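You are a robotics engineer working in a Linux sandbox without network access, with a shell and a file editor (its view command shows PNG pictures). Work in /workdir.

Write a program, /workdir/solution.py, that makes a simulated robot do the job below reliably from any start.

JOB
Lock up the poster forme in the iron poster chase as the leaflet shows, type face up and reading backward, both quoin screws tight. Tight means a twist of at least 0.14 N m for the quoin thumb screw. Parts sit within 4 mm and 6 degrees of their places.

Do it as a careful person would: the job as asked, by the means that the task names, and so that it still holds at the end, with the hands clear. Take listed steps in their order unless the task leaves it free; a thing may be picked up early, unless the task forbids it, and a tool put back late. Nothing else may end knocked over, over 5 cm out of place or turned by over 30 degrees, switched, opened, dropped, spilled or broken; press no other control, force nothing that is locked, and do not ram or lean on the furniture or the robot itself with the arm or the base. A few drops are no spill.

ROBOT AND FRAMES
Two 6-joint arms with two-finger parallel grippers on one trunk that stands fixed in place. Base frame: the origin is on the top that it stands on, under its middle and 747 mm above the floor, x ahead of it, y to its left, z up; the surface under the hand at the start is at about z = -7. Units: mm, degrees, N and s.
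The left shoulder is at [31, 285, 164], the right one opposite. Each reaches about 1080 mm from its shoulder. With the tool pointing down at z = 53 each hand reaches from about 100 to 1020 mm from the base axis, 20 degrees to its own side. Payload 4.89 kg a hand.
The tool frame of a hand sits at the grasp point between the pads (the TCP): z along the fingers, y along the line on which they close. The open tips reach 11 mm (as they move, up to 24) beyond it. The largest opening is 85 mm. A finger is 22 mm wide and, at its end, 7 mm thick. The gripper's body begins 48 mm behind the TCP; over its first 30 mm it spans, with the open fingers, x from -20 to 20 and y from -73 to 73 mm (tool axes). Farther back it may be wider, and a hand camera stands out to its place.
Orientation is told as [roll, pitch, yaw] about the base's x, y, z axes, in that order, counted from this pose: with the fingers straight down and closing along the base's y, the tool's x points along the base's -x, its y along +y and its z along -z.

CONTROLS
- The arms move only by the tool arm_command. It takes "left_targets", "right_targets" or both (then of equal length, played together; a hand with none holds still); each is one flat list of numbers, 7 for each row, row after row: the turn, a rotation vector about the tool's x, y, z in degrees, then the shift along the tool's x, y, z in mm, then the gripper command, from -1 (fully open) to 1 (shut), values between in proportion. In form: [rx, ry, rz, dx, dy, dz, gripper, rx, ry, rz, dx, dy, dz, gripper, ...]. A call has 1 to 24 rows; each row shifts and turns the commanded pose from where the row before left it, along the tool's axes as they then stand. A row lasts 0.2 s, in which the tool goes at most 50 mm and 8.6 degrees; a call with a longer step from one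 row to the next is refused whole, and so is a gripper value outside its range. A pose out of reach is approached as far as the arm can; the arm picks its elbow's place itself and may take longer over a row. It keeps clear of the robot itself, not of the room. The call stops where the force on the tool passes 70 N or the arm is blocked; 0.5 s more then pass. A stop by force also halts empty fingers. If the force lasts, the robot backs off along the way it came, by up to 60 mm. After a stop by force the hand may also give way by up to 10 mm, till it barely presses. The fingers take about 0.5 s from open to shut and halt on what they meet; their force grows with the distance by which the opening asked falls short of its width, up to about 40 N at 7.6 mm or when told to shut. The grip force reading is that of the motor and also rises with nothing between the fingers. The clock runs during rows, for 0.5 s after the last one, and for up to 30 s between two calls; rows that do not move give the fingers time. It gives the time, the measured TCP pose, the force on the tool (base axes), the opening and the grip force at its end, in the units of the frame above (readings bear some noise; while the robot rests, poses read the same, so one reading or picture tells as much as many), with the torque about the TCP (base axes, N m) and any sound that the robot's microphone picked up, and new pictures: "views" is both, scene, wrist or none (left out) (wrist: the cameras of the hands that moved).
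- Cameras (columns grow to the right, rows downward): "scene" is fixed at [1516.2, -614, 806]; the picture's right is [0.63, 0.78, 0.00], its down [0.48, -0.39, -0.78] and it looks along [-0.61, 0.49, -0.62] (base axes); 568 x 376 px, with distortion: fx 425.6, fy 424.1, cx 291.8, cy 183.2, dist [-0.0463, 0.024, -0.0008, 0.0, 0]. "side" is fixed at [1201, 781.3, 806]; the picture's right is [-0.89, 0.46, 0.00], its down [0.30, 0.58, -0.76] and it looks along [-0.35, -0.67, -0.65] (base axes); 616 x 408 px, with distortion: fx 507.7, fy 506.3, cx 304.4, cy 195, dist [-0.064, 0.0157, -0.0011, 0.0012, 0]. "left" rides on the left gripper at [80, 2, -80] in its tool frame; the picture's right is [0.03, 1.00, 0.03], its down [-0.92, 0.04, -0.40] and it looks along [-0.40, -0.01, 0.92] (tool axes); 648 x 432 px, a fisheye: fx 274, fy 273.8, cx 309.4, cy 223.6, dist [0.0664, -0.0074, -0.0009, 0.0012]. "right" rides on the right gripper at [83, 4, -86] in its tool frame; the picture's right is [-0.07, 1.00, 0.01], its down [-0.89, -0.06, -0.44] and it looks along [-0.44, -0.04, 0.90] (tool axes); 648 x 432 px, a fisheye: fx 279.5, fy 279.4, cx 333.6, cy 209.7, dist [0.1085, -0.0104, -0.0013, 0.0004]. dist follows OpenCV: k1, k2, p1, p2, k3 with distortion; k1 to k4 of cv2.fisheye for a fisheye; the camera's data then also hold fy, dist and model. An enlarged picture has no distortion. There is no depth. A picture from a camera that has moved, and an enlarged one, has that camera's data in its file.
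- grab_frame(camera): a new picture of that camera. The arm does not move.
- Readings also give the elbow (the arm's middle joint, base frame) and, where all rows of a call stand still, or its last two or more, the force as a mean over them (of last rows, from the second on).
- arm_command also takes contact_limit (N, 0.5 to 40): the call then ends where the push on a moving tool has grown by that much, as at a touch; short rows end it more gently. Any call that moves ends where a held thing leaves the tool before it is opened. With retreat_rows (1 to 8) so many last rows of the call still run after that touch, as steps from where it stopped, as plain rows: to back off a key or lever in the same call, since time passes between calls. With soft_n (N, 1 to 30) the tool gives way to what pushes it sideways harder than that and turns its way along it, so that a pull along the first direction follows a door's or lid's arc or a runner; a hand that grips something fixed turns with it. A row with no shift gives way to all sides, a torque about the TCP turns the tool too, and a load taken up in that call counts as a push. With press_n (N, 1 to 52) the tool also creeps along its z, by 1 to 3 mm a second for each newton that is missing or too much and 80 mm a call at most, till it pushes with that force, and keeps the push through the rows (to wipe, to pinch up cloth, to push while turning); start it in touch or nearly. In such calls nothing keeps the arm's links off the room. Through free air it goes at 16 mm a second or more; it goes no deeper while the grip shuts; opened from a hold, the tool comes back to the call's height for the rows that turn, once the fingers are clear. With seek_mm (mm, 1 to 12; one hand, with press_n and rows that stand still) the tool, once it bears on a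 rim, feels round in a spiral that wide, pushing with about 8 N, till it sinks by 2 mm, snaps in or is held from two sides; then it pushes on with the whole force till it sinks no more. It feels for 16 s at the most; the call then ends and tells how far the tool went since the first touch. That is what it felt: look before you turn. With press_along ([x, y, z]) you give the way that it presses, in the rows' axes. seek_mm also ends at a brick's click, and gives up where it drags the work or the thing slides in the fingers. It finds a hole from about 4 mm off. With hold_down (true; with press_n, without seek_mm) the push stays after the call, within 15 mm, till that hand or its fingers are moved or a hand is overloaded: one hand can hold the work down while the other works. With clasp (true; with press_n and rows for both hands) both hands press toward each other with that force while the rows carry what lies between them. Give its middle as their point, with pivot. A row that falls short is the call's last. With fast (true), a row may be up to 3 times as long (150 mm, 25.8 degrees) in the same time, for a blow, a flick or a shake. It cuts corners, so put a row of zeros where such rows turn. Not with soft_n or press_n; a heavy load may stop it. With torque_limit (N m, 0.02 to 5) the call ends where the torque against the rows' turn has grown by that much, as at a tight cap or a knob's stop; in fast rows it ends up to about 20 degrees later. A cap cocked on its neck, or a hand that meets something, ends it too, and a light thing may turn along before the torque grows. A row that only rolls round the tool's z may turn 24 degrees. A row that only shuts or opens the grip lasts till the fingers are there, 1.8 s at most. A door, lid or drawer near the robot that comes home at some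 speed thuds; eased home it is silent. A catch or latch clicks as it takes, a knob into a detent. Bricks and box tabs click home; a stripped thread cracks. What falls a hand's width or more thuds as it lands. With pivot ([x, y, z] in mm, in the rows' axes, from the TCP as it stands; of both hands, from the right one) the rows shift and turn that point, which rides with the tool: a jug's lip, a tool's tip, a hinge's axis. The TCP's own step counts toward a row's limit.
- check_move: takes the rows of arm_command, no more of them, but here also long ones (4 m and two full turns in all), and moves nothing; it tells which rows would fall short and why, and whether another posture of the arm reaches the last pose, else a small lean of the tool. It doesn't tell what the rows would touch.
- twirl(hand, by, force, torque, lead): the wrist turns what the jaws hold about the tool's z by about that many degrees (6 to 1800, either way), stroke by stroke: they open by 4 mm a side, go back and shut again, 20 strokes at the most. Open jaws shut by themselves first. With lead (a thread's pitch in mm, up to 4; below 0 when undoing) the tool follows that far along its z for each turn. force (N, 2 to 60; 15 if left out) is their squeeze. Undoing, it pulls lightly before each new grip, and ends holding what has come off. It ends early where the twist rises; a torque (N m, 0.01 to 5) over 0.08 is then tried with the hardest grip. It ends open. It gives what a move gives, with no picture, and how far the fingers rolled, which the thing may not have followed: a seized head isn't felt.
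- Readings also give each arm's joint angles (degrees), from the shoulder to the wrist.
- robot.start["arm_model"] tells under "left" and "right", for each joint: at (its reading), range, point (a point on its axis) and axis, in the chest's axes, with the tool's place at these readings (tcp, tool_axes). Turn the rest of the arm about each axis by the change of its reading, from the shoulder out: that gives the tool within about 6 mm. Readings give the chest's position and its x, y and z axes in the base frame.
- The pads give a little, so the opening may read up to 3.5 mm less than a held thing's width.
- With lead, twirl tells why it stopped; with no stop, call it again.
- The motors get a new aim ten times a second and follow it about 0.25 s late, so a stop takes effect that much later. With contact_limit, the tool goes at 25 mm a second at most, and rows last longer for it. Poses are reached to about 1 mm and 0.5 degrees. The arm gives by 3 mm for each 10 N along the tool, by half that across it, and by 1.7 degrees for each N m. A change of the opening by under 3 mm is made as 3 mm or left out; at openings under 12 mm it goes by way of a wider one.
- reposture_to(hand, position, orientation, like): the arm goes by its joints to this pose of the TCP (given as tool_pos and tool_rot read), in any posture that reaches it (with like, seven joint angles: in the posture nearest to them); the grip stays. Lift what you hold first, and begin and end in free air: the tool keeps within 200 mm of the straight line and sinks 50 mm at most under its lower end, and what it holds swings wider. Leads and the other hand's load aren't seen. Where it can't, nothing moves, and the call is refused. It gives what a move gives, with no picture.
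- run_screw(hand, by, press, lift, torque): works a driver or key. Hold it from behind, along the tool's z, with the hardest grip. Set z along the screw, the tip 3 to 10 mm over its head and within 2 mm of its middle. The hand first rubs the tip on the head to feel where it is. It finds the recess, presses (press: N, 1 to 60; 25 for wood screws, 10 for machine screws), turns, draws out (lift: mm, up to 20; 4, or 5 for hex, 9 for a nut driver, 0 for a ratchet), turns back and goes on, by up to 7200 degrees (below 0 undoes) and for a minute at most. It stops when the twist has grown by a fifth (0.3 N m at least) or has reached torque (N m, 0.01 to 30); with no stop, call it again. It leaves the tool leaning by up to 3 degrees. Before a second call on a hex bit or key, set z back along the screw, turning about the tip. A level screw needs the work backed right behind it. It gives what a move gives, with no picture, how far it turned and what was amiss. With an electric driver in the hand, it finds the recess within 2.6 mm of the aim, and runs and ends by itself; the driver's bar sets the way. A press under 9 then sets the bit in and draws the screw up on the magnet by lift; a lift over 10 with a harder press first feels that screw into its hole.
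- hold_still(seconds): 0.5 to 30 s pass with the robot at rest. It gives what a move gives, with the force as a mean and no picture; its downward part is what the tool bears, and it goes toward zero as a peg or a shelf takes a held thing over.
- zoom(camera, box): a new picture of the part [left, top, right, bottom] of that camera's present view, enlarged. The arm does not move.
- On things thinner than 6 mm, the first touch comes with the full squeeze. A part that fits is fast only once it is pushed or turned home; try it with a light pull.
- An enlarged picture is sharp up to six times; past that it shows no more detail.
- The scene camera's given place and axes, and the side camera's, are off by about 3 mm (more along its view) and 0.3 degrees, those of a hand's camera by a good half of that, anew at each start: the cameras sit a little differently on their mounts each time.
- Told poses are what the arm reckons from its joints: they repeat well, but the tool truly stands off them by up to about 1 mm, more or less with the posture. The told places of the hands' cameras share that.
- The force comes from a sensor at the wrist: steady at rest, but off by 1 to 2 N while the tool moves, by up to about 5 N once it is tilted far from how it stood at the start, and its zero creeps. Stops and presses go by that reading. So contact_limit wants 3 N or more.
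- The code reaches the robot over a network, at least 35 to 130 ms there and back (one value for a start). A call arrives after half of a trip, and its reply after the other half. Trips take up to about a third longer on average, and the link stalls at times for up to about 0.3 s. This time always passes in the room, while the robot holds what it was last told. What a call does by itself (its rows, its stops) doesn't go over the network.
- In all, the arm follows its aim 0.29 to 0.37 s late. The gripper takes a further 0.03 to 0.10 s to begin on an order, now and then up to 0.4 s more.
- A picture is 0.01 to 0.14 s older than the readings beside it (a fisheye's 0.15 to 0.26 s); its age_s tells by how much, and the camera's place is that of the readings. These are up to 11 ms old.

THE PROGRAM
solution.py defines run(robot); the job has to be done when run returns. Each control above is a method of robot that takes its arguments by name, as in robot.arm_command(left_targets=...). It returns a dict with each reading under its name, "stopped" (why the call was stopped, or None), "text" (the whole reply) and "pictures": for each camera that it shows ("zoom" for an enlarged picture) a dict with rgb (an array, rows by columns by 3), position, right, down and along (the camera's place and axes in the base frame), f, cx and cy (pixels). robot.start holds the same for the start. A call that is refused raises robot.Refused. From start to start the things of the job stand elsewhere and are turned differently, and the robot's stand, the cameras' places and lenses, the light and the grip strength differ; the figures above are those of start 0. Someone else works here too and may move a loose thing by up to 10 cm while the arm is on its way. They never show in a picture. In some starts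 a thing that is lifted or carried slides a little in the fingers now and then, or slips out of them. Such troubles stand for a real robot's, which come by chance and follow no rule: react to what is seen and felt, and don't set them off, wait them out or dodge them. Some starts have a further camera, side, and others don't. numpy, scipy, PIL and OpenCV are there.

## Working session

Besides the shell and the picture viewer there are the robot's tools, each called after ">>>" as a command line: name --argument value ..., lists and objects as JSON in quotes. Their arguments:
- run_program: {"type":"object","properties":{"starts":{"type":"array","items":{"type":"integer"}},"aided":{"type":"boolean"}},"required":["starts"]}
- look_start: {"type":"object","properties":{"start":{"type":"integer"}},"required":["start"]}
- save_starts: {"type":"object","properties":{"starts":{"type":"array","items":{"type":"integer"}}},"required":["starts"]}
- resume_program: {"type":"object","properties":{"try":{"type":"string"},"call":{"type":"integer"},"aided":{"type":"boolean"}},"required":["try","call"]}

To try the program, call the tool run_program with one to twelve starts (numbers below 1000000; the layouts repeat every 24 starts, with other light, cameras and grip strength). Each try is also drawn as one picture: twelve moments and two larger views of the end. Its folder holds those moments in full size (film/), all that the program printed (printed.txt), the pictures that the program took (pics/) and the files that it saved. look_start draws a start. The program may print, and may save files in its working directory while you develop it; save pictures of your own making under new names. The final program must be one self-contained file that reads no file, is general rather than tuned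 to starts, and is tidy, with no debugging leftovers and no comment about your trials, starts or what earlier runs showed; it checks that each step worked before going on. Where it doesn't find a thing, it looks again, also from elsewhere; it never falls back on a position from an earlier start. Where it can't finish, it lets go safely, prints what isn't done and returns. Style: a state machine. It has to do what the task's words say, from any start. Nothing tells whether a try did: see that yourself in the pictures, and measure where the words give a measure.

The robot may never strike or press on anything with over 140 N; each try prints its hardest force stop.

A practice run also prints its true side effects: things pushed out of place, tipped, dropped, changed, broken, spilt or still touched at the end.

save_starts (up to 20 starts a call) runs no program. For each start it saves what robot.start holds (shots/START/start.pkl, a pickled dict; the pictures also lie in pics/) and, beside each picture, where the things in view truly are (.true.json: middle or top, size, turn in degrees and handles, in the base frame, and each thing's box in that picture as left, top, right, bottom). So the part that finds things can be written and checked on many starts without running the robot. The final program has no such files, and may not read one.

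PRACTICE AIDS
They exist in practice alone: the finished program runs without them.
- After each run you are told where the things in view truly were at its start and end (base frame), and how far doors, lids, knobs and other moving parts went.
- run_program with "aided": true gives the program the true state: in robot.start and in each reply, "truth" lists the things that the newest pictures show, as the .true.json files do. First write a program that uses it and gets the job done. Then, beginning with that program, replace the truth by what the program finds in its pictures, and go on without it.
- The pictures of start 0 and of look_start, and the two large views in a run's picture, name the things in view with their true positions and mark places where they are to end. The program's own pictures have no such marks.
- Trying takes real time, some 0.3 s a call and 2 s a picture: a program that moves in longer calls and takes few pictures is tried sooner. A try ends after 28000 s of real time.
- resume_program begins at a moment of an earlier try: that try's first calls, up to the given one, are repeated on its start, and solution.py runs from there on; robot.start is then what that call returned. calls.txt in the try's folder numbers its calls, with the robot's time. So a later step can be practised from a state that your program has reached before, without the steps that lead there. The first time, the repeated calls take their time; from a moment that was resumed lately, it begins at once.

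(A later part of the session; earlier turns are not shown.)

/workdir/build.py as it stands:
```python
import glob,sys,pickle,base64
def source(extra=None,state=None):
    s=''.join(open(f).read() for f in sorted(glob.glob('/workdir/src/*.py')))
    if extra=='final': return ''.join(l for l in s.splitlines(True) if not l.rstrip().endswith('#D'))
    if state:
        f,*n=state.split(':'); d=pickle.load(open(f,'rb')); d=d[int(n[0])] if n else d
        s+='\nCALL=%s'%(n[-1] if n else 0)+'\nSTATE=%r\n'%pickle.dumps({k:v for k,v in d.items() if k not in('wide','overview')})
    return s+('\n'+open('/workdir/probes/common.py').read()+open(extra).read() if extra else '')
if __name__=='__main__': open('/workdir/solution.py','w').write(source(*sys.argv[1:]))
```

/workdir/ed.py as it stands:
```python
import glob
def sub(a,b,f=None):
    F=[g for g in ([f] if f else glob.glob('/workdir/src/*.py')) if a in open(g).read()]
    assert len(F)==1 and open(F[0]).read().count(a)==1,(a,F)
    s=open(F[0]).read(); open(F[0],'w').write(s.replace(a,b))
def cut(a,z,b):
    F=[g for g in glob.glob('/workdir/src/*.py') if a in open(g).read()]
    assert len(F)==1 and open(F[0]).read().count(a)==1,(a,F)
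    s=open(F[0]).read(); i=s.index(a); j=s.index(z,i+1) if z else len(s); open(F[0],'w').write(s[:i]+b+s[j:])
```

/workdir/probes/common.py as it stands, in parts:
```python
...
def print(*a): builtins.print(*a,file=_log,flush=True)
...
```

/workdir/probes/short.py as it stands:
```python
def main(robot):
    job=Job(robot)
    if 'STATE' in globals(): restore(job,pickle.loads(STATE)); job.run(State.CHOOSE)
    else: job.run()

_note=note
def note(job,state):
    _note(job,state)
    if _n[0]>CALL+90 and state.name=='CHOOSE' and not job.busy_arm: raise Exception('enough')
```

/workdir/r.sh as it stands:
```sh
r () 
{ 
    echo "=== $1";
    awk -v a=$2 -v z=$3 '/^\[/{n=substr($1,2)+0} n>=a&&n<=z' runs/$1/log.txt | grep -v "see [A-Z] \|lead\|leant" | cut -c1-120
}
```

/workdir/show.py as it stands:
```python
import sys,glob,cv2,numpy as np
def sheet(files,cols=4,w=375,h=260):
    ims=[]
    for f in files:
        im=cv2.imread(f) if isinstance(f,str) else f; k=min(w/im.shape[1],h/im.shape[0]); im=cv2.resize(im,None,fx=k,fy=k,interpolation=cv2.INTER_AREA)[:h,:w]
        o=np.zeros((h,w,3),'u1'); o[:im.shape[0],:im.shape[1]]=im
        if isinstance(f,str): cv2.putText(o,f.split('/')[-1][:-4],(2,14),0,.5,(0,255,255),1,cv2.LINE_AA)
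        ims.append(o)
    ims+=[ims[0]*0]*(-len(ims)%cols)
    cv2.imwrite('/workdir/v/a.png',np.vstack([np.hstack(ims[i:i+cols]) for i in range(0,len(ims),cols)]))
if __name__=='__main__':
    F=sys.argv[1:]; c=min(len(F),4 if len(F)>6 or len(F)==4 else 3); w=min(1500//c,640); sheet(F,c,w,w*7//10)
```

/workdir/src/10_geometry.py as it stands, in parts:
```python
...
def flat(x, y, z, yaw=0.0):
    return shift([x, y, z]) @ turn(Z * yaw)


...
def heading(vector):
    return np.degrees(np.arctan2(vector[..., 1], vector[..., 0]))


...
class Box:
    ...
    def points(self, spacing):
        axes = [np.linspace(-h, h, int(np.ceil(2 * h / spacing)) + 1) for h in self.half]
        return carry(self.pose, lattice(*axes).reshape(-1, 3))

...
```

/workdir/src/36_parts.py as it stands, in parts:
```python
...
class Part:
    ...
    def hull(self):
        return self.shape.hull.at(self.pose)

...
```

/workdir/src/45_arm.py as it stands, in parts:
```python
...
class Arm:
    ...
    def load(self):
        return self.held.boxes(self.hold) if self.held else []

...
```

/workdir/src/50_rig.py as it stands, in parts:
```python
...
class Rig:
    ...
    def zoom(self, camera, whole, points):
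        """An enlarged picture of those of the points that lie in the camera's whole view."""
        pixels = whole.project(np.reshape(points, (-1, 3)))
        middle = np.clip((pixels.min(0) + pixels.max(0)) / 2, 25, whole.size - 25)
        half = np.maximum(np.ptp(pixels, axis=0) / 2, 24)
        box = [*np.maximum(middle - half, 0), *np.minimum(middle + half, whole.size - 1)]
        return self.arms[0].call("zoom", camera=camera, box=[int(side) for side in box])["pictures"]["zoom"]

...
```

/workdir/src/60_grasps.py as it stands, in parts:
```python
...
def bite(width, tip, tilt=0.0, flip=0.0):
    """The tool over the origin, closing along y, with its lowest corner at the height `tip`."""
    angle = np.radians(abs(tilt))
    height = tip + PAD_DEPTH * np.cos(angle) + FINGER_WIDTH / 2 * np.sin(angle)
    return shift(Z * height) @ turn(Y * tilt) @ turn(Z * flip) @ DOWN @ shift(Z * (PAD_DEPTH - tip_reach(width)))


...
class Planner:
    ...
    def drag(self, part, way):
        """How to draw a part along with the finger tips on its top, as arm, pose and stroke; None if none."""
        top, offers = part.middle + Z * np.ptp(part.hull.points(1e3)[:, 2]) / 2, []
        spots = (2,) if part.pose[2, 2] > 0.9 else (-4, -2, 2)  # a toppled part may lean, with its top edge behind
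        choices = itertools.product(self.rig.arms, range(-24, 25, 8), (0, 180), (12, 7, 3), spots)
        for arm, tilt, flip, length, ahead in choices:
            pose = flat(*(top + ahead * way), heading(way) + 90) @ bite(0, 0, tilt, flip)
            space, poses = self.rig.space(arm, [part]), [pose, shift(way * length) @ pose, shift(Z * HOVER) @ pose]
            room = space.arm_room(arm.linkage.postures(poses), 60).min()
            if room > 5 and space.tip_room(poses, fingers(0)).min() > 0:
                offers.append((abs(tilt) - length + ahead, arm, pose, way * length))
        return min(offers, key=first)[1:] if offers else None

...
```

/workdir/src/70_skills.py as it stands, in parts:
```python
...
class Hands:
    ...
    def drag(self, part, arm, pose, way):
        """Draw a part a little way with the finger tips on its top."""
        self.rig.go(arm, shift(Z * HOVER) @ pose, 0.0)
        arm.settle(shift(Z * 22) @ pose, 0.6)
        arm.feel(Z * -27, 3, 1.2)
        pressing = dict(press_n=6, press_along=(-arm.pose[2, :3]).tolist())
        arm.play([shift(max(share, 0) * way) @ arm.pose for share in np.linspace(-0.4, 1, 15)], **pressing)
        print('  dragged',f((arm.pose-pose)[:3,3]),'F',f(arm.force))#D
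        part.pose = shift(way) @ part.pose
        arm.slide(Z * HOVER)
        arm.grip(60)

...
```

>>> resume_program --try "036_start213" --call 611

```text
start 213: the program ran to its end; ended at 1393 s after 92 calls; force stops 0; side effects: none; picture: runs/038_start213/film.png
truly, at the start (base frame, mm): poster letter p middle [1072.0, -89.0, 6.0], turned -85.0 degrees; poster letter r middle [755.0, -176.0, 6.0], turned 26.0 degrees; poster letter i middle [999.0, -101.0, 6.0], turned 68.0 degrees; poster letter n middle [739.0, -435.0, 6.0], turned 49.0 degrees; poster letter t middle [911.0, -373.0, 6.0], turned -62.0 degrees; poster letter s middle [950.0, -33.0, 6.0], turned 70.0 degrees; poster letter a middle [786.0, -84.0, 6.0], turned -99.0 degrees; poster letter l middle [906.0, -111.0, 6.0], turned 139.0 degrees; poster letter e middle [729.0, -270.0, 6.0], turned 74.0 degrees; beech furniture stick middle [759.0, 356.0, 2.0], turned -89.0 degrees; beech furniture stick middle [974.0, 78.0, 2.0], turned -85.0 degrees; brass rule middle [802.0, 285.0, 6.0], turned 87.0 degrees; red side stick middle [697.0, 464.0, 2.0], turned 98.0 degrees; steel quoin middle [877.0, 294.0, 6.0], turned -93.0 degrees; steel quoin middle [841.0, -283.0, 6.0], turned -34.0 degrees; quoin thumb screw middle [847.0, 393.0, 7.0], turned -158.0 degrees
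truly, at the end (base frame, mm): poster letter p middle [745.0, 107.0, 17.0], turned 92.0 degrees; poster letter r middle [746.0, 79.0, 17.0], turned 92.0 degrees; poster letter i middle [746.0, 56.0, 17.0], turned 93.0 degrees; poster letter n middle [747.0, 32.0, 17.0], turned 92.0 degrees; poster letter t middle [748.0, 3.0, 17.0], turned 92.0 degrees; poster letter s middle [950.0, -33.0, 6.0], turned 70.0 degrees; poster letter a middle [786.0, -84.0, 6.0], turned -99.0 degrees; poster letter l middle [906.0, -111.0, 6.0], turned 139.0 degrees; poster letter e middle [729.0, -270.0, 6.0], turned 74.0 degrees; beech furniture stick middle [715.0, 54.0, 13.0], turned -88.0 degrees; beech furniture stick middle [974.0, 78.0, 2.0], turned -85.0 degrees; brass rule middle [781.0, 57.0, 12.0], turned -88.0 degrees; red side stick middle [714.0, -137.0, 2.0], turned 122.0 degrees; steel quoin middle [856.0, 284.0, 6.0], turned -118.0 degrees; steel quoin middle [841.0, -283.0, 6.0], turned -34.0 degrees; quoin thumb screw middle [847.0, 393.0, 7.0], turned -158.0 degrees
EXC Exception('enough')
```

```bash
cd /workdir && source r.sh; r 038_start213 611 720 | head -70; python -c "
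from PIL import Image
import glob
fs=sorted(glob.glob('runs/038_start213/pics/*zoom.png'))
fs=[fs[i] for i in (0,2,3,4,-2,-1)]
ims=[Image.open(f).convert('RGB').crop((130,130,520,520)) for f in fs]
W=Image.new('RGB',(1170,780))
for k,i in enumerate(ims):
    W.paste(i,((k%3)*390,(k//3)*390))
W.save('v/a.png')"
```

```text
=== 038_start213
[615] SEARCH rule t 1171.0
  found 772 56 12 92 0.00
[621] PLAN rule t 1181.4
[621] LOOSEN rule t 1181.4
  dragged 12.2 -0.4 -4.0 F -0.3 0.2 0.3
Setback: the rule is hard to take where it lies.
[630] RECOVER rule t 1210.4
[630] SEARCH rule t 1210.4
  found 772 55 12 92 0.00
[637] PLAN rule t 1223.1
[637] LOOSEN rule t 1223.1
  dragged 11.5 0.2 -3.9 F 0.2 0.5 0.9
Setback: the rule is hard to take where it lies.
[643] RECOVER rule t 1245.6
[643] SEARCH rule t 1245.6
  found 773 56 12 92 0.00
[650] PLAN rule t 1258.5
[650] LOOSEN rule t 1258.5
  dragged 9.0 -6.5 1.9 F -0.3 1.9 3.9
Setback: the rule is hard to take where it lies.
[657] RECOVER rule t 1280.8
[657] SEARCH rule t 1280.8
  found 791 56 12 -87 0.00
[663] PLAN rule t 1292.0
[663] LOOSEN rule t 1292.0
  dragged -0.5 10.7 -0.1 F 1.4 -2.1 5.3
Setback: the rule is hard to take where it lies.
[671] RECOVER rule t 1313.7
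[671] SEARCH rule t 1313.7
  found 791 57 12 -88 0.00
[677] PLAN rule t 1323.5
[677] LOOSEN rule t 1323.5
  dragged 11.9 -0.3 0.0 F -2.8 -0.7 6.0
Setback: the rule is hard to take where it lies.
[683] RECOVER rule t 1344.8
[683] SEARCH rule t 1344.8
  found 791 57 12 -88 0.00
[690] PLAN rule t 1357.1
[690] LOOSEN rule t 1357.1
  dragged 10.4 -0.2 -0.1 F -3.9 1.1 5.9
Setback: the rule is hard to take where it lies.
[696] RECOVER rule t 1381.0
[696] SEARCH rule t 1381.0
  found 791 57 12 -88 0.00
Traceback (most recent call last):
  File "solution.py", line 2713, in run
    try: main(robot)
         ~~~~^^^^^^^
  File "solution.py", line 2740, in main
    if 'STATE' in globals(): restore(job,pickle.loads(STATE)); job.run(State.CHOOSE)
                                                               ~~~~~~~^^^^^^^^^^^^^^
  File "solution.py", line 2348, in run
    note(self,state)#D
    ~~~~^^^^^^^^^^^^
  File "solution.py", line 2746, in note
    if _n[0]>CALL+90 and state.name=='CHOOSE' and not job.busy_arm: raise Exception('enough')
                                                                    ^^^^^^^^^^^^^^^^^^^^^^^^^
Exception: enough
```

View /workdir/v/a.png

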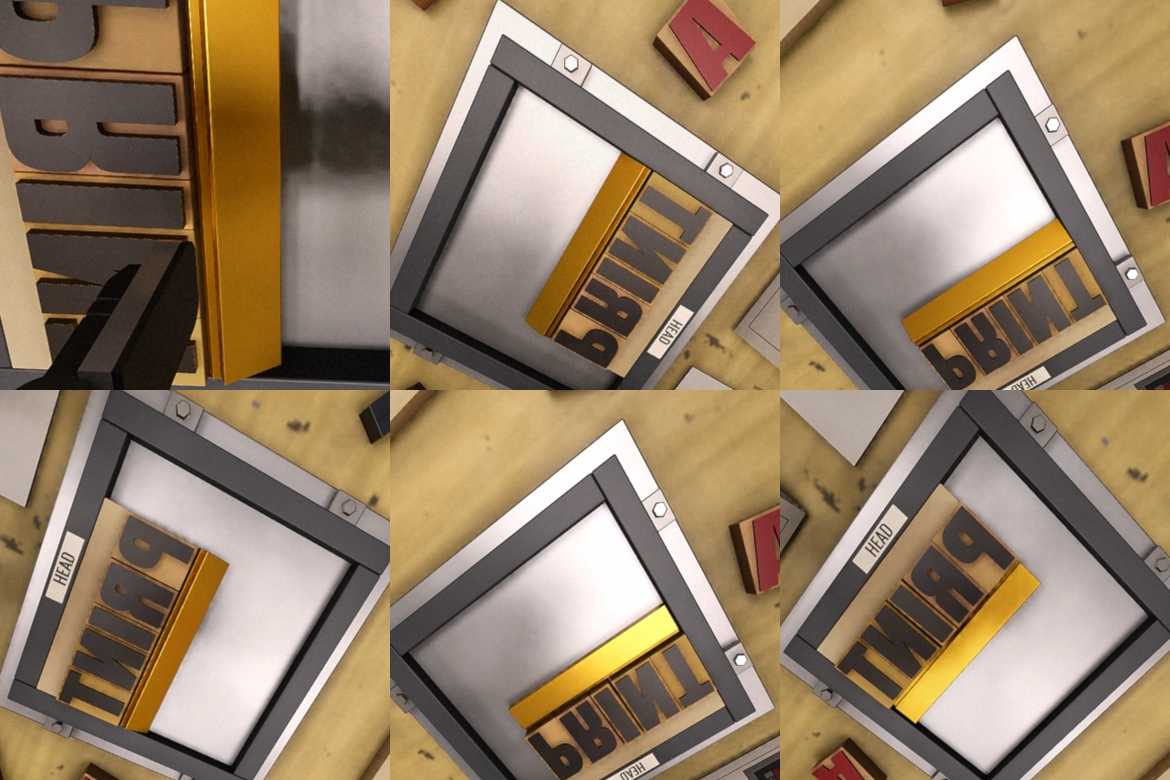

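```bash
cd /workdir && grep -A2 "dragged" runs/0[0-2]*/log.txt runs/03[0-6]*/log.txt | cut -c1-150 | head -30; cat > e.py <<'EOF'
from ed import *
sub('''pressing = dict(press_n=6, ''','''pressing = dict(press_n=18, ''')
sub('''np.linspace(-0.4, 1, 15)''','''np.linspace(-0.5, 1, 22)''')
EOF
python e.py && python build.py probes/short.py runs/036_start213/S.pkl:611
```

```text
runs/028_start99/log.txt:  dragged 0.1 -6.9 -0.1 F 0.1 -0.3 -0.1
runs/028_start99/log.txt-  see side stick 0.82 moved 0.7 2.5 0.1 at -0.8 -18.1
runs/028_start99/log.txt-[719] PUSH side stick t 1142.6
runs/028_start99/log.txt:  dragged -0.3 -6.4 0.1 F 0.1 0.0 -0.1
runs/028_start99/log.txt-  see side stick 0.93 moved -0.7 -3.2 -0.2 at -0.6 -11.6
runs/028_start99/log.txt-[727] PUSH side stick t 1156.4
--
runs/029_start127/log.txt:  dragged -0.6 -7.1 0.1 F -0.1 1.2 -0.9
runs/029_start127/log.txt-  see side stick 0.88 moved 0.8 -2.7 -0.2 at -0.8 -11.9
runs/029_start127/log.txt-[764] PUSH side stick t 1208.2
runs/029_start127/log.txt:  dragged -1.6 -6.8 0.3 F -0.1 1.0 -1.0
runs/029_start127/log.txt-  see side stick 0.93 moved 0.1 0.9 -0.1 at -0.8 -9.6
runs/029_start127/log.txt-[774] PUSH side stick t 1224.4
--
runs/029_start128/log.txt:  dragged 1.2 -6.4 -0.3 F 0.6 -0.3 -0.9
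runs/029_start128/log.txt-  see beech stick 0.70 moved 0.3 1.1 0.0 at 0.3 -2.7
runs/029_start128/log.txt-[1001] PUSH beech stick t 1594.0
--
runs/029_start143/log.txt:  dragged -0.0 -6.7 -0.0 F 0.4 0.9 -0.1
runs/029_start143/log.txt-  see side stick 0.83 moved 0.7 3.1 -0.0 at -0.6 -19.1
runs/029_start143/log.txt-[871] PUSH side stick t 1523.1
runs/029_start143/log.txt:  dragged 0.6 -6.2 -0.2 F 0.2 0.8 0.0
runs/029_start143/log.txt-  see side stick 0.83 moved 0.3 3.1 0.0 at -0.8 -19.0
runs/029_start143/log.txt-[881] PUSH side stick t 1539.4
runs/029_start143/log.txt:  dragged -0.9 -6.3 -0.2 F 0.5 0.6 0.0
runs/029_start143/log.txt-  see side stick 0.82 moved 0.0 3.2 -0.0 at -0.6 -18.9
runs/029_start143/log.txt-[891] PUSH side stick t 1555.1
runs/029_start143/log.txt:  dragged -0.4 -5.6 -0.1 F 0.0 0.5 0.0
runs/029_start143/log.txt-  see side stick 0.93 moved 0.4 -0.1 0.1 at -1.0 -15.6
runs/029_start143/log.txt-[901] PUSH side stick t 1571.4
```

>>> resume_program --try "036_start213" --call 611

```text
start 213: the program ran to its end; ended at 1405 s after 92 calls; force stops 0; side effects: none; picture: runs/039_start213/film.png
truly, at the start (base frame, mm): poster letter p middle [1072.0, -89.0, 6.0], turned -85.0 degrees; poster letter r middle [755.0, -176.0, 6.0], turned 26.0 degrees; poster letter i middle [999.0, -101.0, 6.0], turned 68.0 degrees; poster letter n middle [739.0, -435.0, 6.0], turned 49.0 degrees; poster letter t middle [911.0, -373.0, 6.0], turned -62.0 degrees; poster letter s middle [950.0, -33.0, 6.0], turned 70.0 degrees; poster letter a middle [786.0, -84.0, 6.0], turned -99.0 degrees; poster letter l middle [906.0, -111.0, 6.0], turned 139.0 degrees; poster letter e middle [729.0, -270.0, 6.0], turned 74.0 degrees; beech furniture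 stick middle [759.0, 356.0, 2.0], turned -89.0 degrees; beech furniture stick middle [974.0, 78.0, 2.0], turned -85.0 degrees; brass rule middle [802.0, 285.0, 6.0], turned 87.0 degrees; red side stick middle [697.0, 464.0, 2.0], turned 98.0 degrees; steel quoin middle [877.0, 294.0, 6.0], turned -93.0 degrees; steel quoin middle [841.0, -283.0, 6.0], turned -34.0 degrees; quoin thumb screw middle [847.0, 393.0, 7.0], turned -158.0 degrees
truly, at the end (base frame, mm): poster letter p middle [745.0, 105.0, 17.0], turned 92.0 degrees; poster letter r middle [745.0, 77.0, 17.0], turned 92.0 degrees; poster letter i middle [746.0, 55.0, 17.0], turned 92.0 degrees; poster letter n middle [747.0, 32.0, 17.0], turned 92.0 degrees; poster letter t middle [748.0, 3.0, 17.0], turned 92.0 degrees; poster letter s middle [950.0, -33.0, 6.0], turned 70.0 degrees; poster letter a middle [786.0, -84.0, 6.0], turned -99.0 degrees; poster letter l middle [906.0, -111.0, 6.0], turned 139.0 degrees; poster letter e middle [729.0, -270.0, 6.0], turned 74.0 degrees; beech furniture stick middle [715.0, 54.0, 13.0], turned -88.0 degrees; beech furniture stick middle [974.0, 78.0, 2.0], turned -85.0 degrees; brass rule middle [782.0, 57.0, 12.0], turned -89.0 degrees; red side stick middle [714.0, -137.0, 2.0], turned 122.0 degrees; steel quoin middle [856.0, 284.0, 6.0], turned -118.0 degrees; steel quoin middle [841.0, -283.0, 6.0], turned -34.0 degrees; quoin thumb screw middle [847.0, 393.0, 7.0], turned -158.0 degrees
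EXC Exception('enough')
```

```bash
cd /workdir && source r.sh; r 039_start213 611 720 | grep -v "RECOVER\|PLAN\|SEARCH" | head -30; grep "arm_command" runs/039_start213/calls2.txt | awk '$6<52' | cut -c1-170; grep -c dragged runs/03[0-6]*/log.txt | grep -v ":0"
```

```text
=== 039_start213
  found 791 56 12 -88 0.00
[621] LOOSEN rule t 1181.5
  dragged 1.3 9.5 0.1 F -2.5 -9.6 16.9
Setback: the rule is hard to take where it lies.
  found 792 57 12 -88 0.00
[635] LOOSEN rule t 1223.6
  dragged 14.0 0.8 0.7 F 0.8 0.7 16.4
Setback: the rule is hard to take where it lies.
  found 792 57 12 -88 0.00
[649] LOOSEN rule t 1259.1
  dragged 0.9 3.2 0.1 F -2.4 -9.5 17.6
Setback: the rule is hard to take where it lies.
  found 792 57 12 -88 0.00
[662] LOOSEN rule t 1297.0
  dragged 1.1 3.5 0.3 F -4.2 -9.6 17.5
Setback: the rule is hard to take where it lies.
  found 792 57 12 -88 0.00
[674] LOOSEN rule t 1330.6
  dragged 13.7 0.7 0.8 F -0.2 1.1 16.6
Setback: the rule is hard to take where it lies.
  found 792 57 12 -88 0.00
[689] LOOSEN rule t 1367.4
  dragged 14.9 1.0 0.6 F 1.5 1.5 15.7
Setback: the rule is hard to take where it lies.
  found 792 57 12 -88 0.00
Traceback (most recent call last):
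  File "solution.py", line 2713, in run
    try: main(robot)
         ~~~~^^^^^^^
626 right arm_command 776.2 51.7 50.4 P 26 694 50 15 -6 -157 F -0.5 1.0 0.6 o 0.0 stopped in row 17 (right hand): the force on the tool changed by as much as was asked; t
627 right arm_command 777.1 61.3 43.8 P 27 700 44 15 -7 -156 F -2.5 -9.6 16.9 o 0.0 
639 right arm_command 782.8 54.6 43.1 P 22 737 43 3 7 -70 F 0.3 0.3 1.3 o 0.0 stopped in row 22 (right hand): the force on the tool changed by as much as was asked; the c
640 right arm_command 796.8 55.5 43.6 P 22 749 44 3 7 -70 F 0.8 0.7 16.4 o 0.0 
653 right arm_command 781.0 52.4 41.7 P 24 752 42 -0 0 -158 F 0.2 0.7 1.7 o 0.0 stopped in row 22 (right hand): the force on the tool changed by as much as was asked; the
654 right arm_command 781.9 55.7 41.7 P 25 754 42 0 -0 -158 F -2.4 -9.5 17.6 o 0.0 
665 right arm_command 781.1 52.5 41.6 P 24 752 42 -0 0 -158 F -0.5 0.0 1.2 o 0.0 stopped in row 21 (right hand): the force on the tool changed by as much as was asked; th
666 right arm_command 782.1 56.2 41.9 P 25 755 42 -0 -0 -158 F -4.2 -9.6 17.5 o 0.0 
679 right arm_command 783.1 54.5 42.9 P 22 737 43 3 8 -70 F 0.2 0.5 0.6 o 0.0 stopped in row 22 (right hand): the force on the tool changed by as much as was asked; the c
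680 right arm_command 796.8 55.5 43.7 P 22 748 44 3 8 -70 F -0.2 1.1 16.6 o 0.0 
693 right arm_command 783.6 55.0 42.9 P 22 738 43 3 8 -70 F 0.0 0.2 0.9 o 0.0 stopped in row 21 (right hand): the force on the tool changed by as much as was asked; the c
694 right arm_command 798.2 55.7 43.5 P 22 750 44 3 8 -70 F 1.5 1.5 15.7 o 0.0 
runs/035_start174/log.txt:1
```

```bash
cd /workdir && grep -B6 -A6 dragged runs/035_start174/log.txt | cut -c1-140; source r.sh; r 036_start205 600 640; sed -n '/^606 /,/^622 /p' runs/036_start205/calls2.txt | cut -c1-230
```

```text
  see side stick 0.83 moved 0.1 0.8 -0.1 at -52.6 -177.4
  grip 15.5 15.6 55.3 err 0.9 -0.3 -0.3 F 0.1 -0.3 0.8 lean 0
  hold 0.5 -0.3 -0.5 r 0.1 -0.0 -0.2 0.92 0.84 0.84
  hold -0.1 -0.1 0.1 r -0.0 -0.5 0.1 0.86 0.79 0.80
  see side stick 0.90 moved 0.6 14.1 -0.1 at -0.8 -19.2
[795] PUSH side stick t 1200.7
  dragged -0.2 -10.9 -0.3 F -0.3 1.2 6.2
  see side stick 0.89 moved 0.2 0.6 0.1 at -1.0 -7.8
[805] PUSH side stick t 1218.3
  pushed False open 32 9.9 7.7 F -0.2 -0.8 0.1
  see side stick 0.79 moved 0.0 0.1 -1.1 at -1.0 -1.9
[816] INSPECT quoin t 1231.7
  see beech stick 0.74 moved -1.8 -0.2 -0.2 at 0.1 0.6
=== 036_start205
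[600] RAKE beech stick t 974.0
  quoin left 12 0 stage
  see quoin 0.82 moved 0.0 -0.3 -0.1 at -99.5 -164.9
  grip 19.9 20.0 87.5 err -0.7 -0.1 -0.3 F -0.4 -0.1 0.2 lean 0
  hold -0.0 -0.3 -0.9 r 0.0 0.4 -0.1 0.89 0.80 0.81
  hold 0.3 -0.4 -0.5 r -0.2 -0.9 0.1 0.80 0.72 0.72
  lowered 35.7 off 0.9 0.7 35.7 F 0.4 -0.5 -0.4
Setback: something is in the way of the quoin.
[619] RECOVER beech stick t 1008.2
  hold 0.2 0.3 -0.0 r 0.0 -0.2 -0.0 0.86 0.78 0.78
  lowered -2.7 off -0.4 0.0 -2.7 F 0.2 -0.4 -0.9
[630] RAKE beech stick t 1024.0
  quoin left 6 0 stage
  see quoin 0.73 moved 0.3 -0.1 0.0 at -78.6 -181.3
  grip 19.9 20.0 79.0 err 0.0 0.4 -0.0 F -1.0 -0.3 0.4 lean 0
  hold 0.1 0.3 -1.0 r 0.0 -1.0 0.3 0.85 0.76 0.76
  hold 0.2 -0.0 -0.0 r 0.1 0.1 0.1 0.80 0.72 0.68
  lowered 36.2 off 0.1 0.3 36.2 F -0.7 -0.9 -0.9
Setback: something is in the way of the quoin.
606 left arm_command 873.7 212.9 53.2 P 5 729 53 0 -0 87 F 0.0 -0.4 0.6 o 37.6 
607 left arm_command 873.3 212.5 22.4 P 5 728 22 0 -0 87 F -0.5 -0.2 0.4 o 37.6 
608 left arm_command 873.3 212.5 22.4 P 5 728 22 0 -0 87 F -0.3 -0.3 0.4 o 22.4 
609 left arm_command 873.2 212.5 22.8 P 5 728 23 0 -0 87 F -0.4 -0.1 0.2 o 20.0 
610 left arm_command 873.3 212.5 63.0 P 5 728 63 0 -0 87 F 0.7 0.3 -1.3 o 20.0 
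611 left arm_command 873.5 212.7 62.5 P 5 728 62 0 -0 87 F 0.7 0.1 -1.4 o 20.0 
613 left arm_command 875.8 358.9 61.1 P -5 705 61 0 0 4 F -0.2 -0.2 -1.2 o 20.0 
614 left arm_command 875.8 358.8 61.0 P -5 705 61 0 0 4 F -0.5 0.0 -1.1 o 20.0 
616 left arm_command 875.3 358.7 61.7 P -5 709 62 -1 0 4 F -0.4 -0.4 -1.8 o 20.0 
617 left arm_command 876.0 360.1 61.2 P -5 710 61 -1 -0 3 F -0.1 -0.2 -2.4 o 20.0 
618 left arm_command 875.3 358.5 61.3 P -5 710 61 -1 -0 4 F -0.1 -0.4 -1.6 o 20.0 
619 left arm_command 875.0 358.5 57.1 P -5 711 57 -1 -0 4 F 0.4 -0.5 -0.4 o 20.0 stopped in row 4 (left hand): the force on the tool changed by as much as was asked; the commanded pose now lies on the row's line, as far along as t
620 left arm_command 875.2 358.9 97.0 P -5 710 97 -1 0 4 F -0.1 -0.4 -1.8 o 20.0 
621 left arm_command 853.2 228.2 64.6 P 4 708 65 -1 -0 9 F 0.0 0.1 -1.5 o 20.0 
622 left arm_command 853.3 228.6 64.8 P 4 708 65 -1 -0 9 F 0.1 0.0 -1.4 o 20.0 
```

```bash
cd /workdir && cat > e.py <<'EOF'
from ed import *
sub('''        top, offers = part.middle + Z * np.ptp(part.hull.points(1e3)[:, 2]) / 2, []
        spots = (2,) if part.pose[2, 2] > 0.9 else (-4, -2, 2)  # a toppled part may lean, with its top edge behind
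        choices = itertools.product(self.rig.arms, range(-24, 25, 8), (0, 180), (12, 7, 3), spots)
        for arm, tilt, flip, length, ahead in choices:
            pose = flat(*(top + ahead * way), heading(way) + 90) @ bite(0, 0, tilt, flip)
''','''        spot, offers = part.middle + 2 * way + Z * np.ptp(part.hull.points(1e3)[:, 2]) / 2, []
        for arm, tilt, flip, length in itertools.product(self.rig.arms, range(-24, 25, 8), (0, 180), (12, 7, 3)):
            pose = flat(*spot, heading(way) + 90) @ bite(0, 0, tilt, flip)
''')
sub('''offers.append((abs(tilt) - length + ahead, arm, pose, way * length))''','''offers.append((abs(tilt) - length, arm, pose, way * length))''')
sub('''pressing = dict(press_n=18, ''','''pressing = dict(press_n=6, ''')
sub('''np.linspace(-0.5, 1, 22)''','''np.linspace(-0.4, 1, 15)''')
EOF
python e.py; grep "^619 " runs/036_start205/calls2.txt; sed -n '/^640 /,/^690 /p' runs/036_start205/calls2.txt | awk '$5>340' | cut -c1-130; cat src/40_kinematics.py
```

```text
619 left arm_command 875.0 358.5 57.1 P -5 711 57 -1 -0 4 F 0.4 -0.5 -0.4 o 20.0 stopped in row 4 (left hand): the force on the tool changed by as much as was asked; the commanded pose now lies on the row's line, as far along as the tool got
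643 left arm_command 849.3 359.0 62.8 P -5 684 63 -1 -0 -11 F -0.2 -0.4 -1.5 o 20.0 
644 left arm_command 849.4 358.7 62.8 P -5 684 63 -1 -0 -11 F -0.4 -0.5 -1.8 o 20.0 
646 left arm_command 849.7 358.5 62.1 P -5 684 62 -1 -0 -11 F -0.2 -0.6 -2.2 o 20.0 
647 left arm_command 849.7 358.5 58.3 P -5 684 58 -1 -0 -11 F -0.7 -0.9 -0.9 o 20.0 stopped in row 4 (left hand): the force on the
648 left arm_command 849.6 358.5 98.0 P -5 684 98 -1 -0 -11 F -0.4 -0.1 -1.7 o 20.0 
669 left arm_command 848.8 358.7 62.4 P -5 677 62 1 -0 4 F 0.1 -1.0 -1.5 o 20.0 
670 left arm_command 848.8 358.4 62.3 P -5 677 62 1 -0 4 F 0.3 -1.0 -1.5 o 20.0 
672 left arm_command 850.0 358.9 61.9 P -5 679 62 0 0 4 F 0.0 -0.8 -1.3 o 20.0 
673 left arm_command 850.2 359.0 58.3 P -5 680 58 0 0 4 F 0.1 -0.1 0.7 o 20.0 stopped in row 4 (left hand): the force on the tool 
674 left arm_command 849.9 359.0 98.9 P -5 679 99 0 0 4 F -0.3 -0.5 -2.5 o 20.0 
# ----------------------------------------------------------------------------
# The arms' geometry. A posture is [swing of the arm, reach of its wrist,
# height of the TCP, outward tilt, sideways lean and roll of the tool].
# ----------------------------------------------------------------------------
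DOWN = turn(Y * 180)
WIDE = 85.2
FINGER_WIDTH, FINGER_THICKNESS, TIP_THICKNESS, TIP_LENGTH = 22.0, 12.5, 7.0, 4.5
UPPER_ARM, FOREARM, WRIST_ASIDE, WRIST_AHEAD, TOOL_LENGTH = 425.0, 392.0, 134.0, 100.0, 242.0
OVERSHOOT = 1.5  # near full stretch, so much more reach lowers the elbow a good deal
FOREARM_RADII = [41] * 19 + [57, 57, 57, 52, 46]
LIMITS = np.array([[-80, 60, -30, -50, -55, -170], [80, 815, 650, 70, 55, 170]])
EFFORT = np.array([12.0, 1.0, 1.0, 5.0, 5.0, 2.0])
PARKED = np.array([-2.0, 250.0, 420.0, 0.0, 0.0, 0.0])
TRUNK = Box.standing(130, 130, 0, 700)
BASES = [Box.standing(200, 200, -15, 100).at(shift([60, y, 0])) for y in (-420, 420)]


def tip_reach(opening):
    """How far the finger tips stand beyond the TCP."""
    return 57.15 * np.sqrt(1 - (opening / 114.3 - 0.1028) ** 2) - 32.85


def fingers(opening):
    """The ends of both fingers as boxes in the tool's frame."""
    tip, x = tip_reach(opening), FINGER_WIDTH / 2
    return [Box.between([-x, side * opening / 2, tip - top], [x, side * (opening / 2 + thickness), tip - bottom])
            for side in (-1, 1)
            for thickness, bottom, top in ((TIP_THICKNESS, 0, TIP_LENGTH), (FINGER_THICKNESS, TIP_LENGTH, 38))]


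def hand_balls(opening):
    """The gripper above its fingers, with its camera, as rows of centre and radius in the tool's frame."""
    knuckle = opening / 2 + 18
    return np.array([[0, -knuckle, -38, 20], [0, knuckle, -38, 20], [0, -52, -66, 23], [0, 52, -66, 23],
                     [0, 0, -88, 42], [0, 0, -125, 45], [0, 0, -165, 45], [0, 0, -205, 42],
                     [84, 2, -100, 30], [50, 0, -125, 25], [-48, 0, -85, 28]], float)


def awkwardness(postures):
    """A far roll counts a little; an outward swing counts more, for it turns the shoulder toward other work."""
    return np.abs(postures[:, 5]) / 30 + 2 * np.maximum(-6 - postures[:, 0], 0)


def gaps(balls, others):
    """For each set of balls, its least distance from the other balls."""
    apart = cdist(balls[..., :3].reshape(-1, 3), others[:, :3]) - others[:, 3]
    return (apart.min(1).reshape(balls.shape[:2]) - balls[..., 3]).min(1)


class Linkage:
    """Relates the postures of one arm, its tool's poses and the room that it takes up."""

    def __init__(self, side):
        self.inward = np.array([1, -side, 1])
        self.shoulder = np.array([60.0, 420.0 * side, 164.0])

    def axes(self, swing):
        cos, sin = np.cos(swing)[:, None], np.sin(swing)[:, None]
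        return (cos * X + sin * Y) * self.inward, (cos * Y - sin * X) * self.inward

    def postures(self, poses):
        poses = np.reshape(poses, (-1, 4, 4))
        tool_x, tool_z = poses[:, :3, 0], poses[:, :3, 2]
        wrist = poses[:, :3, 3] - TOOL_LENGTH * tool_z - self.shoulder
        swing = np.radians(heading(wrist * self.inward)) - np.arcsin(np.minimum(WRIST_ASIDE / norm(wrist[:, :2]), 1))
        out, aside = self.axes(swing)
        tilt = np.arctan2((tool_z * out).sum(1), -tool_z[:, 2])
        lean = np.arcsin(np.clip((tool_z * aside).sum(1), -1, 1))
        back = -np.cos(tilt)[:, None] * out - np.sin(tilt)[:, None] * Z
        roll = np.arctan2((np.cross(tool_z, back) * tool_x).sum(1), (back * tool_x).sum(1))
        reach = (wrist * out).sum(1) - WRIST_AHEAD * np.cos(tilt)
        return np.column_stack([np.degrees(swing), reach, poses[:, 2, 3], *np.degrees([tilt, lean, roll])])

    def joints(self, postures):
        """The tool's poses, and for each the first wrist joint and the arm's two level axes."""
        postures = np.reshape(postures, (-1, 6))
        out, aside = self.axes(np.radians(postures[:, 0]))
        tilt, lean, roll = np.radians(postures[:, 3:]).T[..., None]
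        ahead = np.cos(tilt) * out + np.sin(tilt) * Z
        tool_z = np.cos(lean) * (np.sin(tilt) * out - np.cos(tilt) * Z) + np.sin(lean) * aside
        tool_x = -np.cos(roll) * ahead - np.sin(roll) * np.cross(tool_z, ahead)
        onward = WRIST_ASIDE * aside + WRIST_AHEAD * ahead + TOOL_LENGTH * tool_z
        wrist = self.shoulder + postures[:, 1:2] * out
        wrist[:, 2] = postures[:, 2] - onward[:, 2]
        poses = np.tile(np.eye(4), (len(postures), 1, 1))
        poses[:, :3] = np.stack([tool_x, np.cross(tool_z, tool_x), tool_z, wrist + onward], -1)
        return poses, wrist, out, aside

    def poses(self, postures):
        return self.joints(postures)[0]

    def allows(self, postures):
        span = norm(self.joints(postures)[1] - self.shoulder)
        return ((postures > LIMITS[0]) & (postures < LIMITS[1])).all(1) & (span > 150) & (span < 811)

    def body(self, postures):
        """For each posture, the balls that fill the arm's upper and its lower half."""
        poses, wrist, out, aside = self.joints(postures)
        span = norm(wrist - self.shoulder) + OVERSHOOT
        rise = np.arcsin((wrist[:, 2] - self.shoulder[2]) / span)
        rise += np.arccos(np.clip((span ** 2 + UPPER_ARM ** 2 - FOREARM ** 2) / (2 * span * UPPER_ARM), -1, 1))
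        elbow = self.shoulder + UPPER_ARM * (np.cos(rise)[:, None] * out + np.sin(rise)[:, None] * Z)
        shoulder = np.broadcast_to(self.shoulder, wrist.shape)

        def rod(start, end, radius, count):
            return np.insert(np.linspace(start, end, count, axis=1), 3, radius, -1)

        upper = [rod(shoulder - 120 * Z, shoulder, 65, 3), rod(shoulder + 70 * aside, shoulder + 155 * aside, 60, 3),
                 rod(shoulder + 138 * aside, elbow + 138 * aside, 54, 12),
                 rod(elbow + 25 * aside, elbow + 147 * aside, 56, 6)]
        second, third = wrist + WRIST_ASIDE * aside, poses[:, :3, 3] - TOOL_LENGTH * poses[:, :3, 2]
        lower = [rod(elbow + 7 * aside, wrist + 7 * aside, FOREARM_RADII, 24), rod(wrist - 20 * aside, second, 43, 6),
                 rod(1.3 * second - 0.3 * third, third, [47, 45, 45, 45, 45], 5)]
        return np.hstack(upper), np.hstack(lower)


def placed_balls(poses, balls):
    centres = balls[:, :3] @ poses[:, :3, :3].transpose(0, 2, 1) + poses[:, None, :3, 3]
    return np.dstack([centres, np.broadcast_to(balls[:, 3], centres.shape[:2])])


@dataclass
class Space:
    """What one arm has to keep clear of: tall boxes, low boxes, the bench's top and the other arm."""
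    linkage: Linkage
    tall: list
    low: list
    floor: float
    other: np.ndarray

    def arm_room(self, postures, opening=WIDE):
        """The least clearance of the arm and the gripper's body in each posture."""
        postures = np.reshape(postures, (-1, 6))
        possible, room = self.linkage.allows(postures), np.full(len(postures), -1e3)
        if possible.any():
            upper, lower = self.linkage.body(postures[possible])
            hand = placed_balls(self.linkage.poses(postures[possible]), hand_balls(opening))
            whole = np.hstack([upper[:, 8:], lower, hand])
            own = norm(hand[:, :, None, :3] - upper[:, None, :16, :3]) - hand[:, :, None, 3] - upper[:, None, :16, 3]
            rooms = [own.min((1, 2)) - 8, gaps(whole[:, ::2], self.other) - 30,
                     (hand[..., 2] - hand[..., 3]).min(1) - self.floor]
            rooms += [(box.distance(whole[..., :3]) - whole[..., 3]).min(1) for box in self.tall]
            rooms += [(box.distance(hand[..., :3]) - hand[..., 3]).min(1) + 4 for box in self.low]
            room[possible] = np.min(rooms, 0)
        return room

    def tip_room(self, poses, boxes, spacing=11):
        """The least clearance, in each pose of the tool, of boxes that ride with it."""
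        poses = np.reshape(poses, (-1, 4, 4))
        local = np.vstack([box.points(spacing) for box in boxes])
        points = placed_balls(poses, np.insert(local, 3, 0, 1))[..., :3]
        room = np.minimum(points[..., 2].min(1) - self.floor, 30)
        for box in (*self.tall, *self.low):
            near = box.distance(poses[:, :3, 3]) < norm(local).max() + 30
            if near.any():
                room[near] = np.minimum(room[near], box.distance(points[near]).min(1))
        return room

    def own_room(self, postures, boxes):
        """The least clearance, in each posture, of boxes that ride with the tool from the arm's upper half."""
        balls = np.insert(np.vstack([box.points(25) for box in boxes]), 3, 0, 1)
        points, upper = placed_balls(self.linkage.poses(postures), balls), self.linkage.body(postures)[0]
        return (norm(points[:, :, None, :3] - upper[:, None, :12, :3]) - upper[:, None, :12, 3]).min((1, 2)) - 10

    def route(self, start, goal, opening, load, effort):
        """Postures that lead from one posture to another with room to spare, or None."""
        def room(postures):
            tips = self.tip_room(self.linkage.poses(postures), [*fingers(opening), *load])
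            own = self.own_room(postures, load or fingers(opening)[::2])
            return np.column_stack([self.arm_room(postures, opening), tips, own])

        def leg(one, other):
            return np.linspace(one, other, int(norm((other - one) * EFFORT) / 12) + 2)

        wanted = np.minimum(room(np.array([start, goal])).min(0) - 1.5 * effort, np.array([18, 10, 20]) / effort ** 0.5)
        stops = [start, goal]
        for end, roll, (pull, lift) in itertools.product(
                (start, goal), (start[5], goal[5]), ((0, 0), (6, 25), (30, 70), (-70, 40), (90, 180), (190, 330))):
            stops.append([*(end[:5] + [0, -pull, lift, 0, 0]), roll])
        chance = np.random.default_rng()
        for spread in np.linspace(0.2, 1.5, 30 * effort):
            stop = start + chance.random() * (goal - start) + spread * chance.normal(size=6) * [12, 110, 0, 6, 0, 30]
            stops.append(stop + [0, 0, spread * 250 * chance.random(), 0, 0, 0])
        for end, spread in itertools.product((start, goal), np.linspace(20, 130, 70 * (effort - 1))):
            stops.append(end + spread * (chance.normal(size=6) / EFFORT + [0, 0, 0.7, 0, 0, 0]))
        stops = np.array(stops)
        stops = stops[(room(stops) >= wanted).all(1)]
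        costs, checked = (cdist(stops * EFFORT, stops * EFFORT) + 40) ** effort, set()
        for _ in range(300 * effort):
            before = dijkstra(costs, indices=0, return_predecessors=True)[1]
            if before[1] < 0:
                break
            chain = [(before[1], 1)]
            while chain[0][0]:
                chain.insert(0, (before[chain[0][0]], chain[0][0]))
            for one, other in chain:
                if (one, other) not in checked and (room(leg(stops[one], stops[other])) < wanted).any():
                    costs[one, other] = costs[other, one] = np.inf
                    break
                checked.add((one, other))
            else:
                return np.vstack([leg(stops[one], stops[other]) for one, other in chain])
        return None
```

```bash
cd /workdir && cat dv.py | head -40; python dv.py 036_start205 612 675 2>&1 | tail -3
```

```text
from off import *
import show
def dv(run,a,z,kinds=None,n=12,zoom=60,cols=6):
    b=world(int(run.split('start')[1]),snap(run)).bench; ims=[]
    for d in dumps(run):
        if not a<=d[1]<=z or kinds and d[3] not in kinds: continue
        sh=SHAPES[d[3]].scaled(b.scale); T=d[4]@d[5] if d[0]=='hold' else d[4]; v=d[2]
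        uv=v.project(sh.hull.at(T).grown(zoom/3).points(1e3)); c=(uv.min(0)+uv.max(0))/2; h=np.ptp(uv,axis=0).max()/2; k=125/h
        im=draw(v,[(sh,T)],k); im=cv2.getRectSubPix(im,(250,250),tuple(map(float,c*k))); cv2.putText(im,f'{d[0]} {d[1]}',(2,14),0,.5,(0,255,255),1); ims.append(im)
    show.sheet(ims[:n],cols,250,250)
if __name__=='__main__': dv(sys.argv[1],int(sys.argv[2]),int(sys.argv[3]),sys.argv[4:])
```

View /workdir/v/a.png

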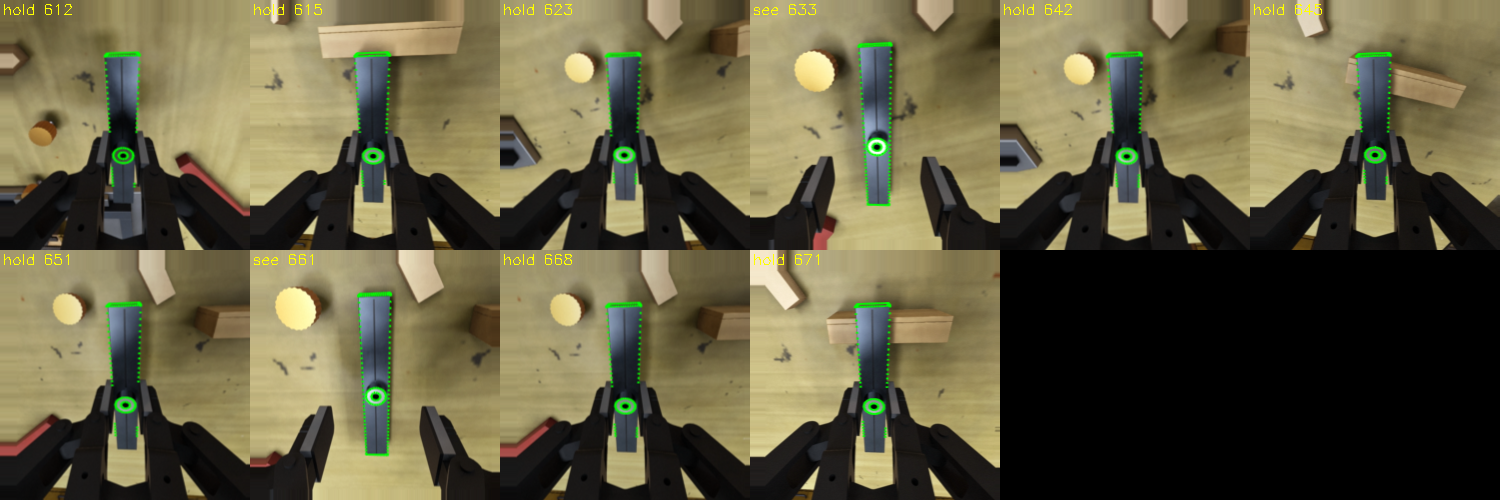

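```bash
cd /workdir && cat off.py; python - <<'EOF'
import pickle,glob,numpy as np
for r in sorted(glob.glob('runs/03[456]_*/S.pkl')):
    S=pickle.load(open(r,'rb')); prev=0; out=[]
    for n,d in S.items():
        if all(p[1] is None for p in d['parts']): continue
        q=d['parts'][-1][1]; s=None if q is None else tuple(np.round([*q[:2,3]/10,q[2,2]]).astype(int).tolist())
        if s!=prev: out.append((n,s)); prev=s
    print(r[5:18],out[:5])
EOF
```

```text
from dev import *
import build,time,sys,os; exec(build.source())
SC=dict(zip(range(24),[1.035,1.046,1.026,0.985,1.053,0.961,0.968,0.946,0.961,0.922,1.063,0.972,1.026,0.998,0.993,0.979,0.956,1.058,0.937,0.979,0.972,0.922,0.946,1.015]))
def unpack(d):
    v=View({**d['picture'],'rgb':cv2.imdecode(d['picture']['rgb'],1)},[Box(*b) for b in d['screens']]); v.tool=d['tool']
    if 'pose' in d: v.pose=d['pose']
    return v
GS=[0,1,2,4,5,7,9,10,12,16,17,20,21]
def gathered(s): return {k:[unpack(d) for d in L] for k,L in pickle.load(open(glob.glob(f'/workdir/runs/01[45]_start{s}/views.pkl')[0],'rb')).items()}
def f(x,n=2): return ' '.join(f'{v:.{n}f}' for v in np.ravel(x))
def corrected(s):
    G=gathered(s); T,k,H=pickle.load(open('/workdir/ch.pkl','rb'))[s]; d=start(s)
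    M={h:inverse(G[h][0].tool)@G[h][0].told for h in H}
    for L in G.values():
        for v in L:
            if v.tool is not None:
                h=min(M,key=lambda h:np.abs(M[h]-inverse(v.tool)@v.told).sum()); v.arm=h
                v.pose=shift(-H[h][1])@v.tool@H[h][0]@inverse(v.tool)@v.told
    return G,T,k,T[2,3]-12*k
def kind_of(n): return n[-1].upper() if 'letter' in n else {'beech furniture stick':'beech stick','brass rule':'rule','red side stick':'side stick','steel quoin':'quoin','quoin thumb screw':'screw'}[n]
def tpose(t,top): return flat(*t['centre'][:2],top,t['yaw'])
def cards_of(s): return [Box(*b) for c in pickle.load(open('/workdir/cards.pkl','rb'))[s] for b in c if c[1][0][1,3]>-400 and c[1][0][0,3]<900]
class Fake:
    class Refused(Exception): pass
    def __init__(s,d): s.start=d
def world(s,d=None):
    d=d or pickle.load(open('/workdir/worlds.pkl','rb'))[s]; job=Job(Fake(start(LAY[s%24]))); b=job.bench
    b.chase,b.scale=d['chase'],d['scale']; b.cards=[Shape([Box(*x) for x in s],e) for s,e in d['cards']]
    b.cards=b.cards[:2]; b.lay_out()
    for p,(k,q) in zip(b.parts,d['parts']): p.pose=q
    b.extent=d.get('extent',b.extent); b.note_extent()
    for p,h,q,s in zip(b.parts,d.get('home',[]),d.get('places',[]),d.get('seen',[])): p.home,p.place,p.last_seen=h,q,s
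    return job
def dumps(run,want=lambda d:True):
    o=open(glob.glob(f'/workdir/runs/{run}*/dump.pkl')[0],'rb'); L=[]
    while True:
        try: d=pickle.load(o)
        except EOFError: return
        if want(d): yield (d[0],d[1],unpack(d[2]),*d[3:])
def snap(run,n=None):
    S=pickle.load(open(glob.glob(f'/workdir/runs/{run}*/S.pkl')[0],'rb')); return S[n or max(S)]
def reachmap(job,arm,pts,tilts=(0,15,30,45,-25)):
    sp=job.rig.space(arm); sp.low=[]; ok=np.zeros(len(pts),bool); az=heading(pts-arm.linkage.shoulder)
    F=np.array([flat(*p,a) for p,a in zip(pts,az)])
    for t in tilts: ok|=sp.arm_room(arm.linkage.postures(F@bite(30,2.5,-t)),50)>6
    return ok
def plot(job,mark=(),extra=(),S=2.6,reach=True):
    b=job.bench; px=lambda P:np.int32((np.array(P)[...,[1,0]]-[-780,250 if b.chase[0,3]>600 else -100])/S); im=np.full((int(950/S),int(1560/S),3),255,'u1')
    pts=lattice(np.arange(-100,1200,15.),np.arange(-780,780,15.),[b.top]).reshape(-1,3)
    for k,a in enumerate(job.rig.arms*reach):
        for p in px(pts[reachmap(job,a,pts)]): im[max(p[1]-3,0):max(p[1]+3,0),max(p[0]-3,0):p[0]+3,2*k]=215
    def box(x,c): cv2.polylines(im,[cv2.convexHull(px(x.points(1e4)))],True,c,1,cv2.LINE_AA)
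    for x in b.fixtures()+b.tall(): box(x,(120,120,120))
    for p in b.lying():
        c=(0,0,255) if p in mark else (0,0,0); box(p.hull,c); cv2.putText(im,p.kind[:2] if len(p.kind)>1 else p.kind,tuple(px(p.middle)+[-4,4]),0,.35,c,1)
    for x,c in extra: box(x,c)
    return im
034_start144/ [(56, (77, 39, 1)), (1087, (76, 39, 1)), (1160, None), (1176, (77, 42, 1))]
034_start145/ [(57, (80, 20, 1))]
034_start146/ [(50, (87, 27, 0))]
034_start147/ [(51, (86, 29, 1)), (499, (86, 28, 1))]
034_start148/ [(51, (81, 31, 1)), (867, (81, 30, 1))]
034_start155/ [(50, (82, 29, 1))]
034_start158/ [(50, (79, 35, 1))]
034_start162/ [(50, None), (752, (82, 40, 1))]
034_start164/ [(56, (85, 40, 1))]
034_start165/ [(56, None)]
034_start167/ [(56, None), (380, (79, 41, 0))]
035_start168/ [(57, (76, 39, 1))]
035_start171/ [(51, (86, 29, 1))]
035_start172/ [(51, (119, -45, 1))]
035_start173/ [(57, (81, 43, 1))]
035_start174/ [(57, (80, 45, 1))]
035_start175/ [(51, None)]
035_start176/ [(56, None), (381, (84, 36, 1))]
035_start177/ [(50, None)]
035_start178/ [(56, (83, 35, 1))]
035_start186/ [(50, None), (442, (81, 6, 1)), (724, None)]
035_start188/ [(56, (85, 40, 1))]
035_start191/ [(57, (81, 41, 0))]
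036_start193/ [(103, (80, 20, 1))]
036_start194/ [(51, None), (610, (85, 27, 0))]
036_start199/ [(51, None)]
036_start200/ [(57, (84, 36, 1))]
036_start203/ [(50, (82, 29, 1))]
036_start204/ [(56, (81, 39, 1))]
036_start205/ [(56, None)]
036_start206/ [(51, (79, 35, 1))]
036_start208/ [(56, (80, 38, 1))]
036_start209/ [(57, (78, 28, 1))]
036_start212/ [(56, (85, 40, 1))]
036_start213/ [(56, None)]
```

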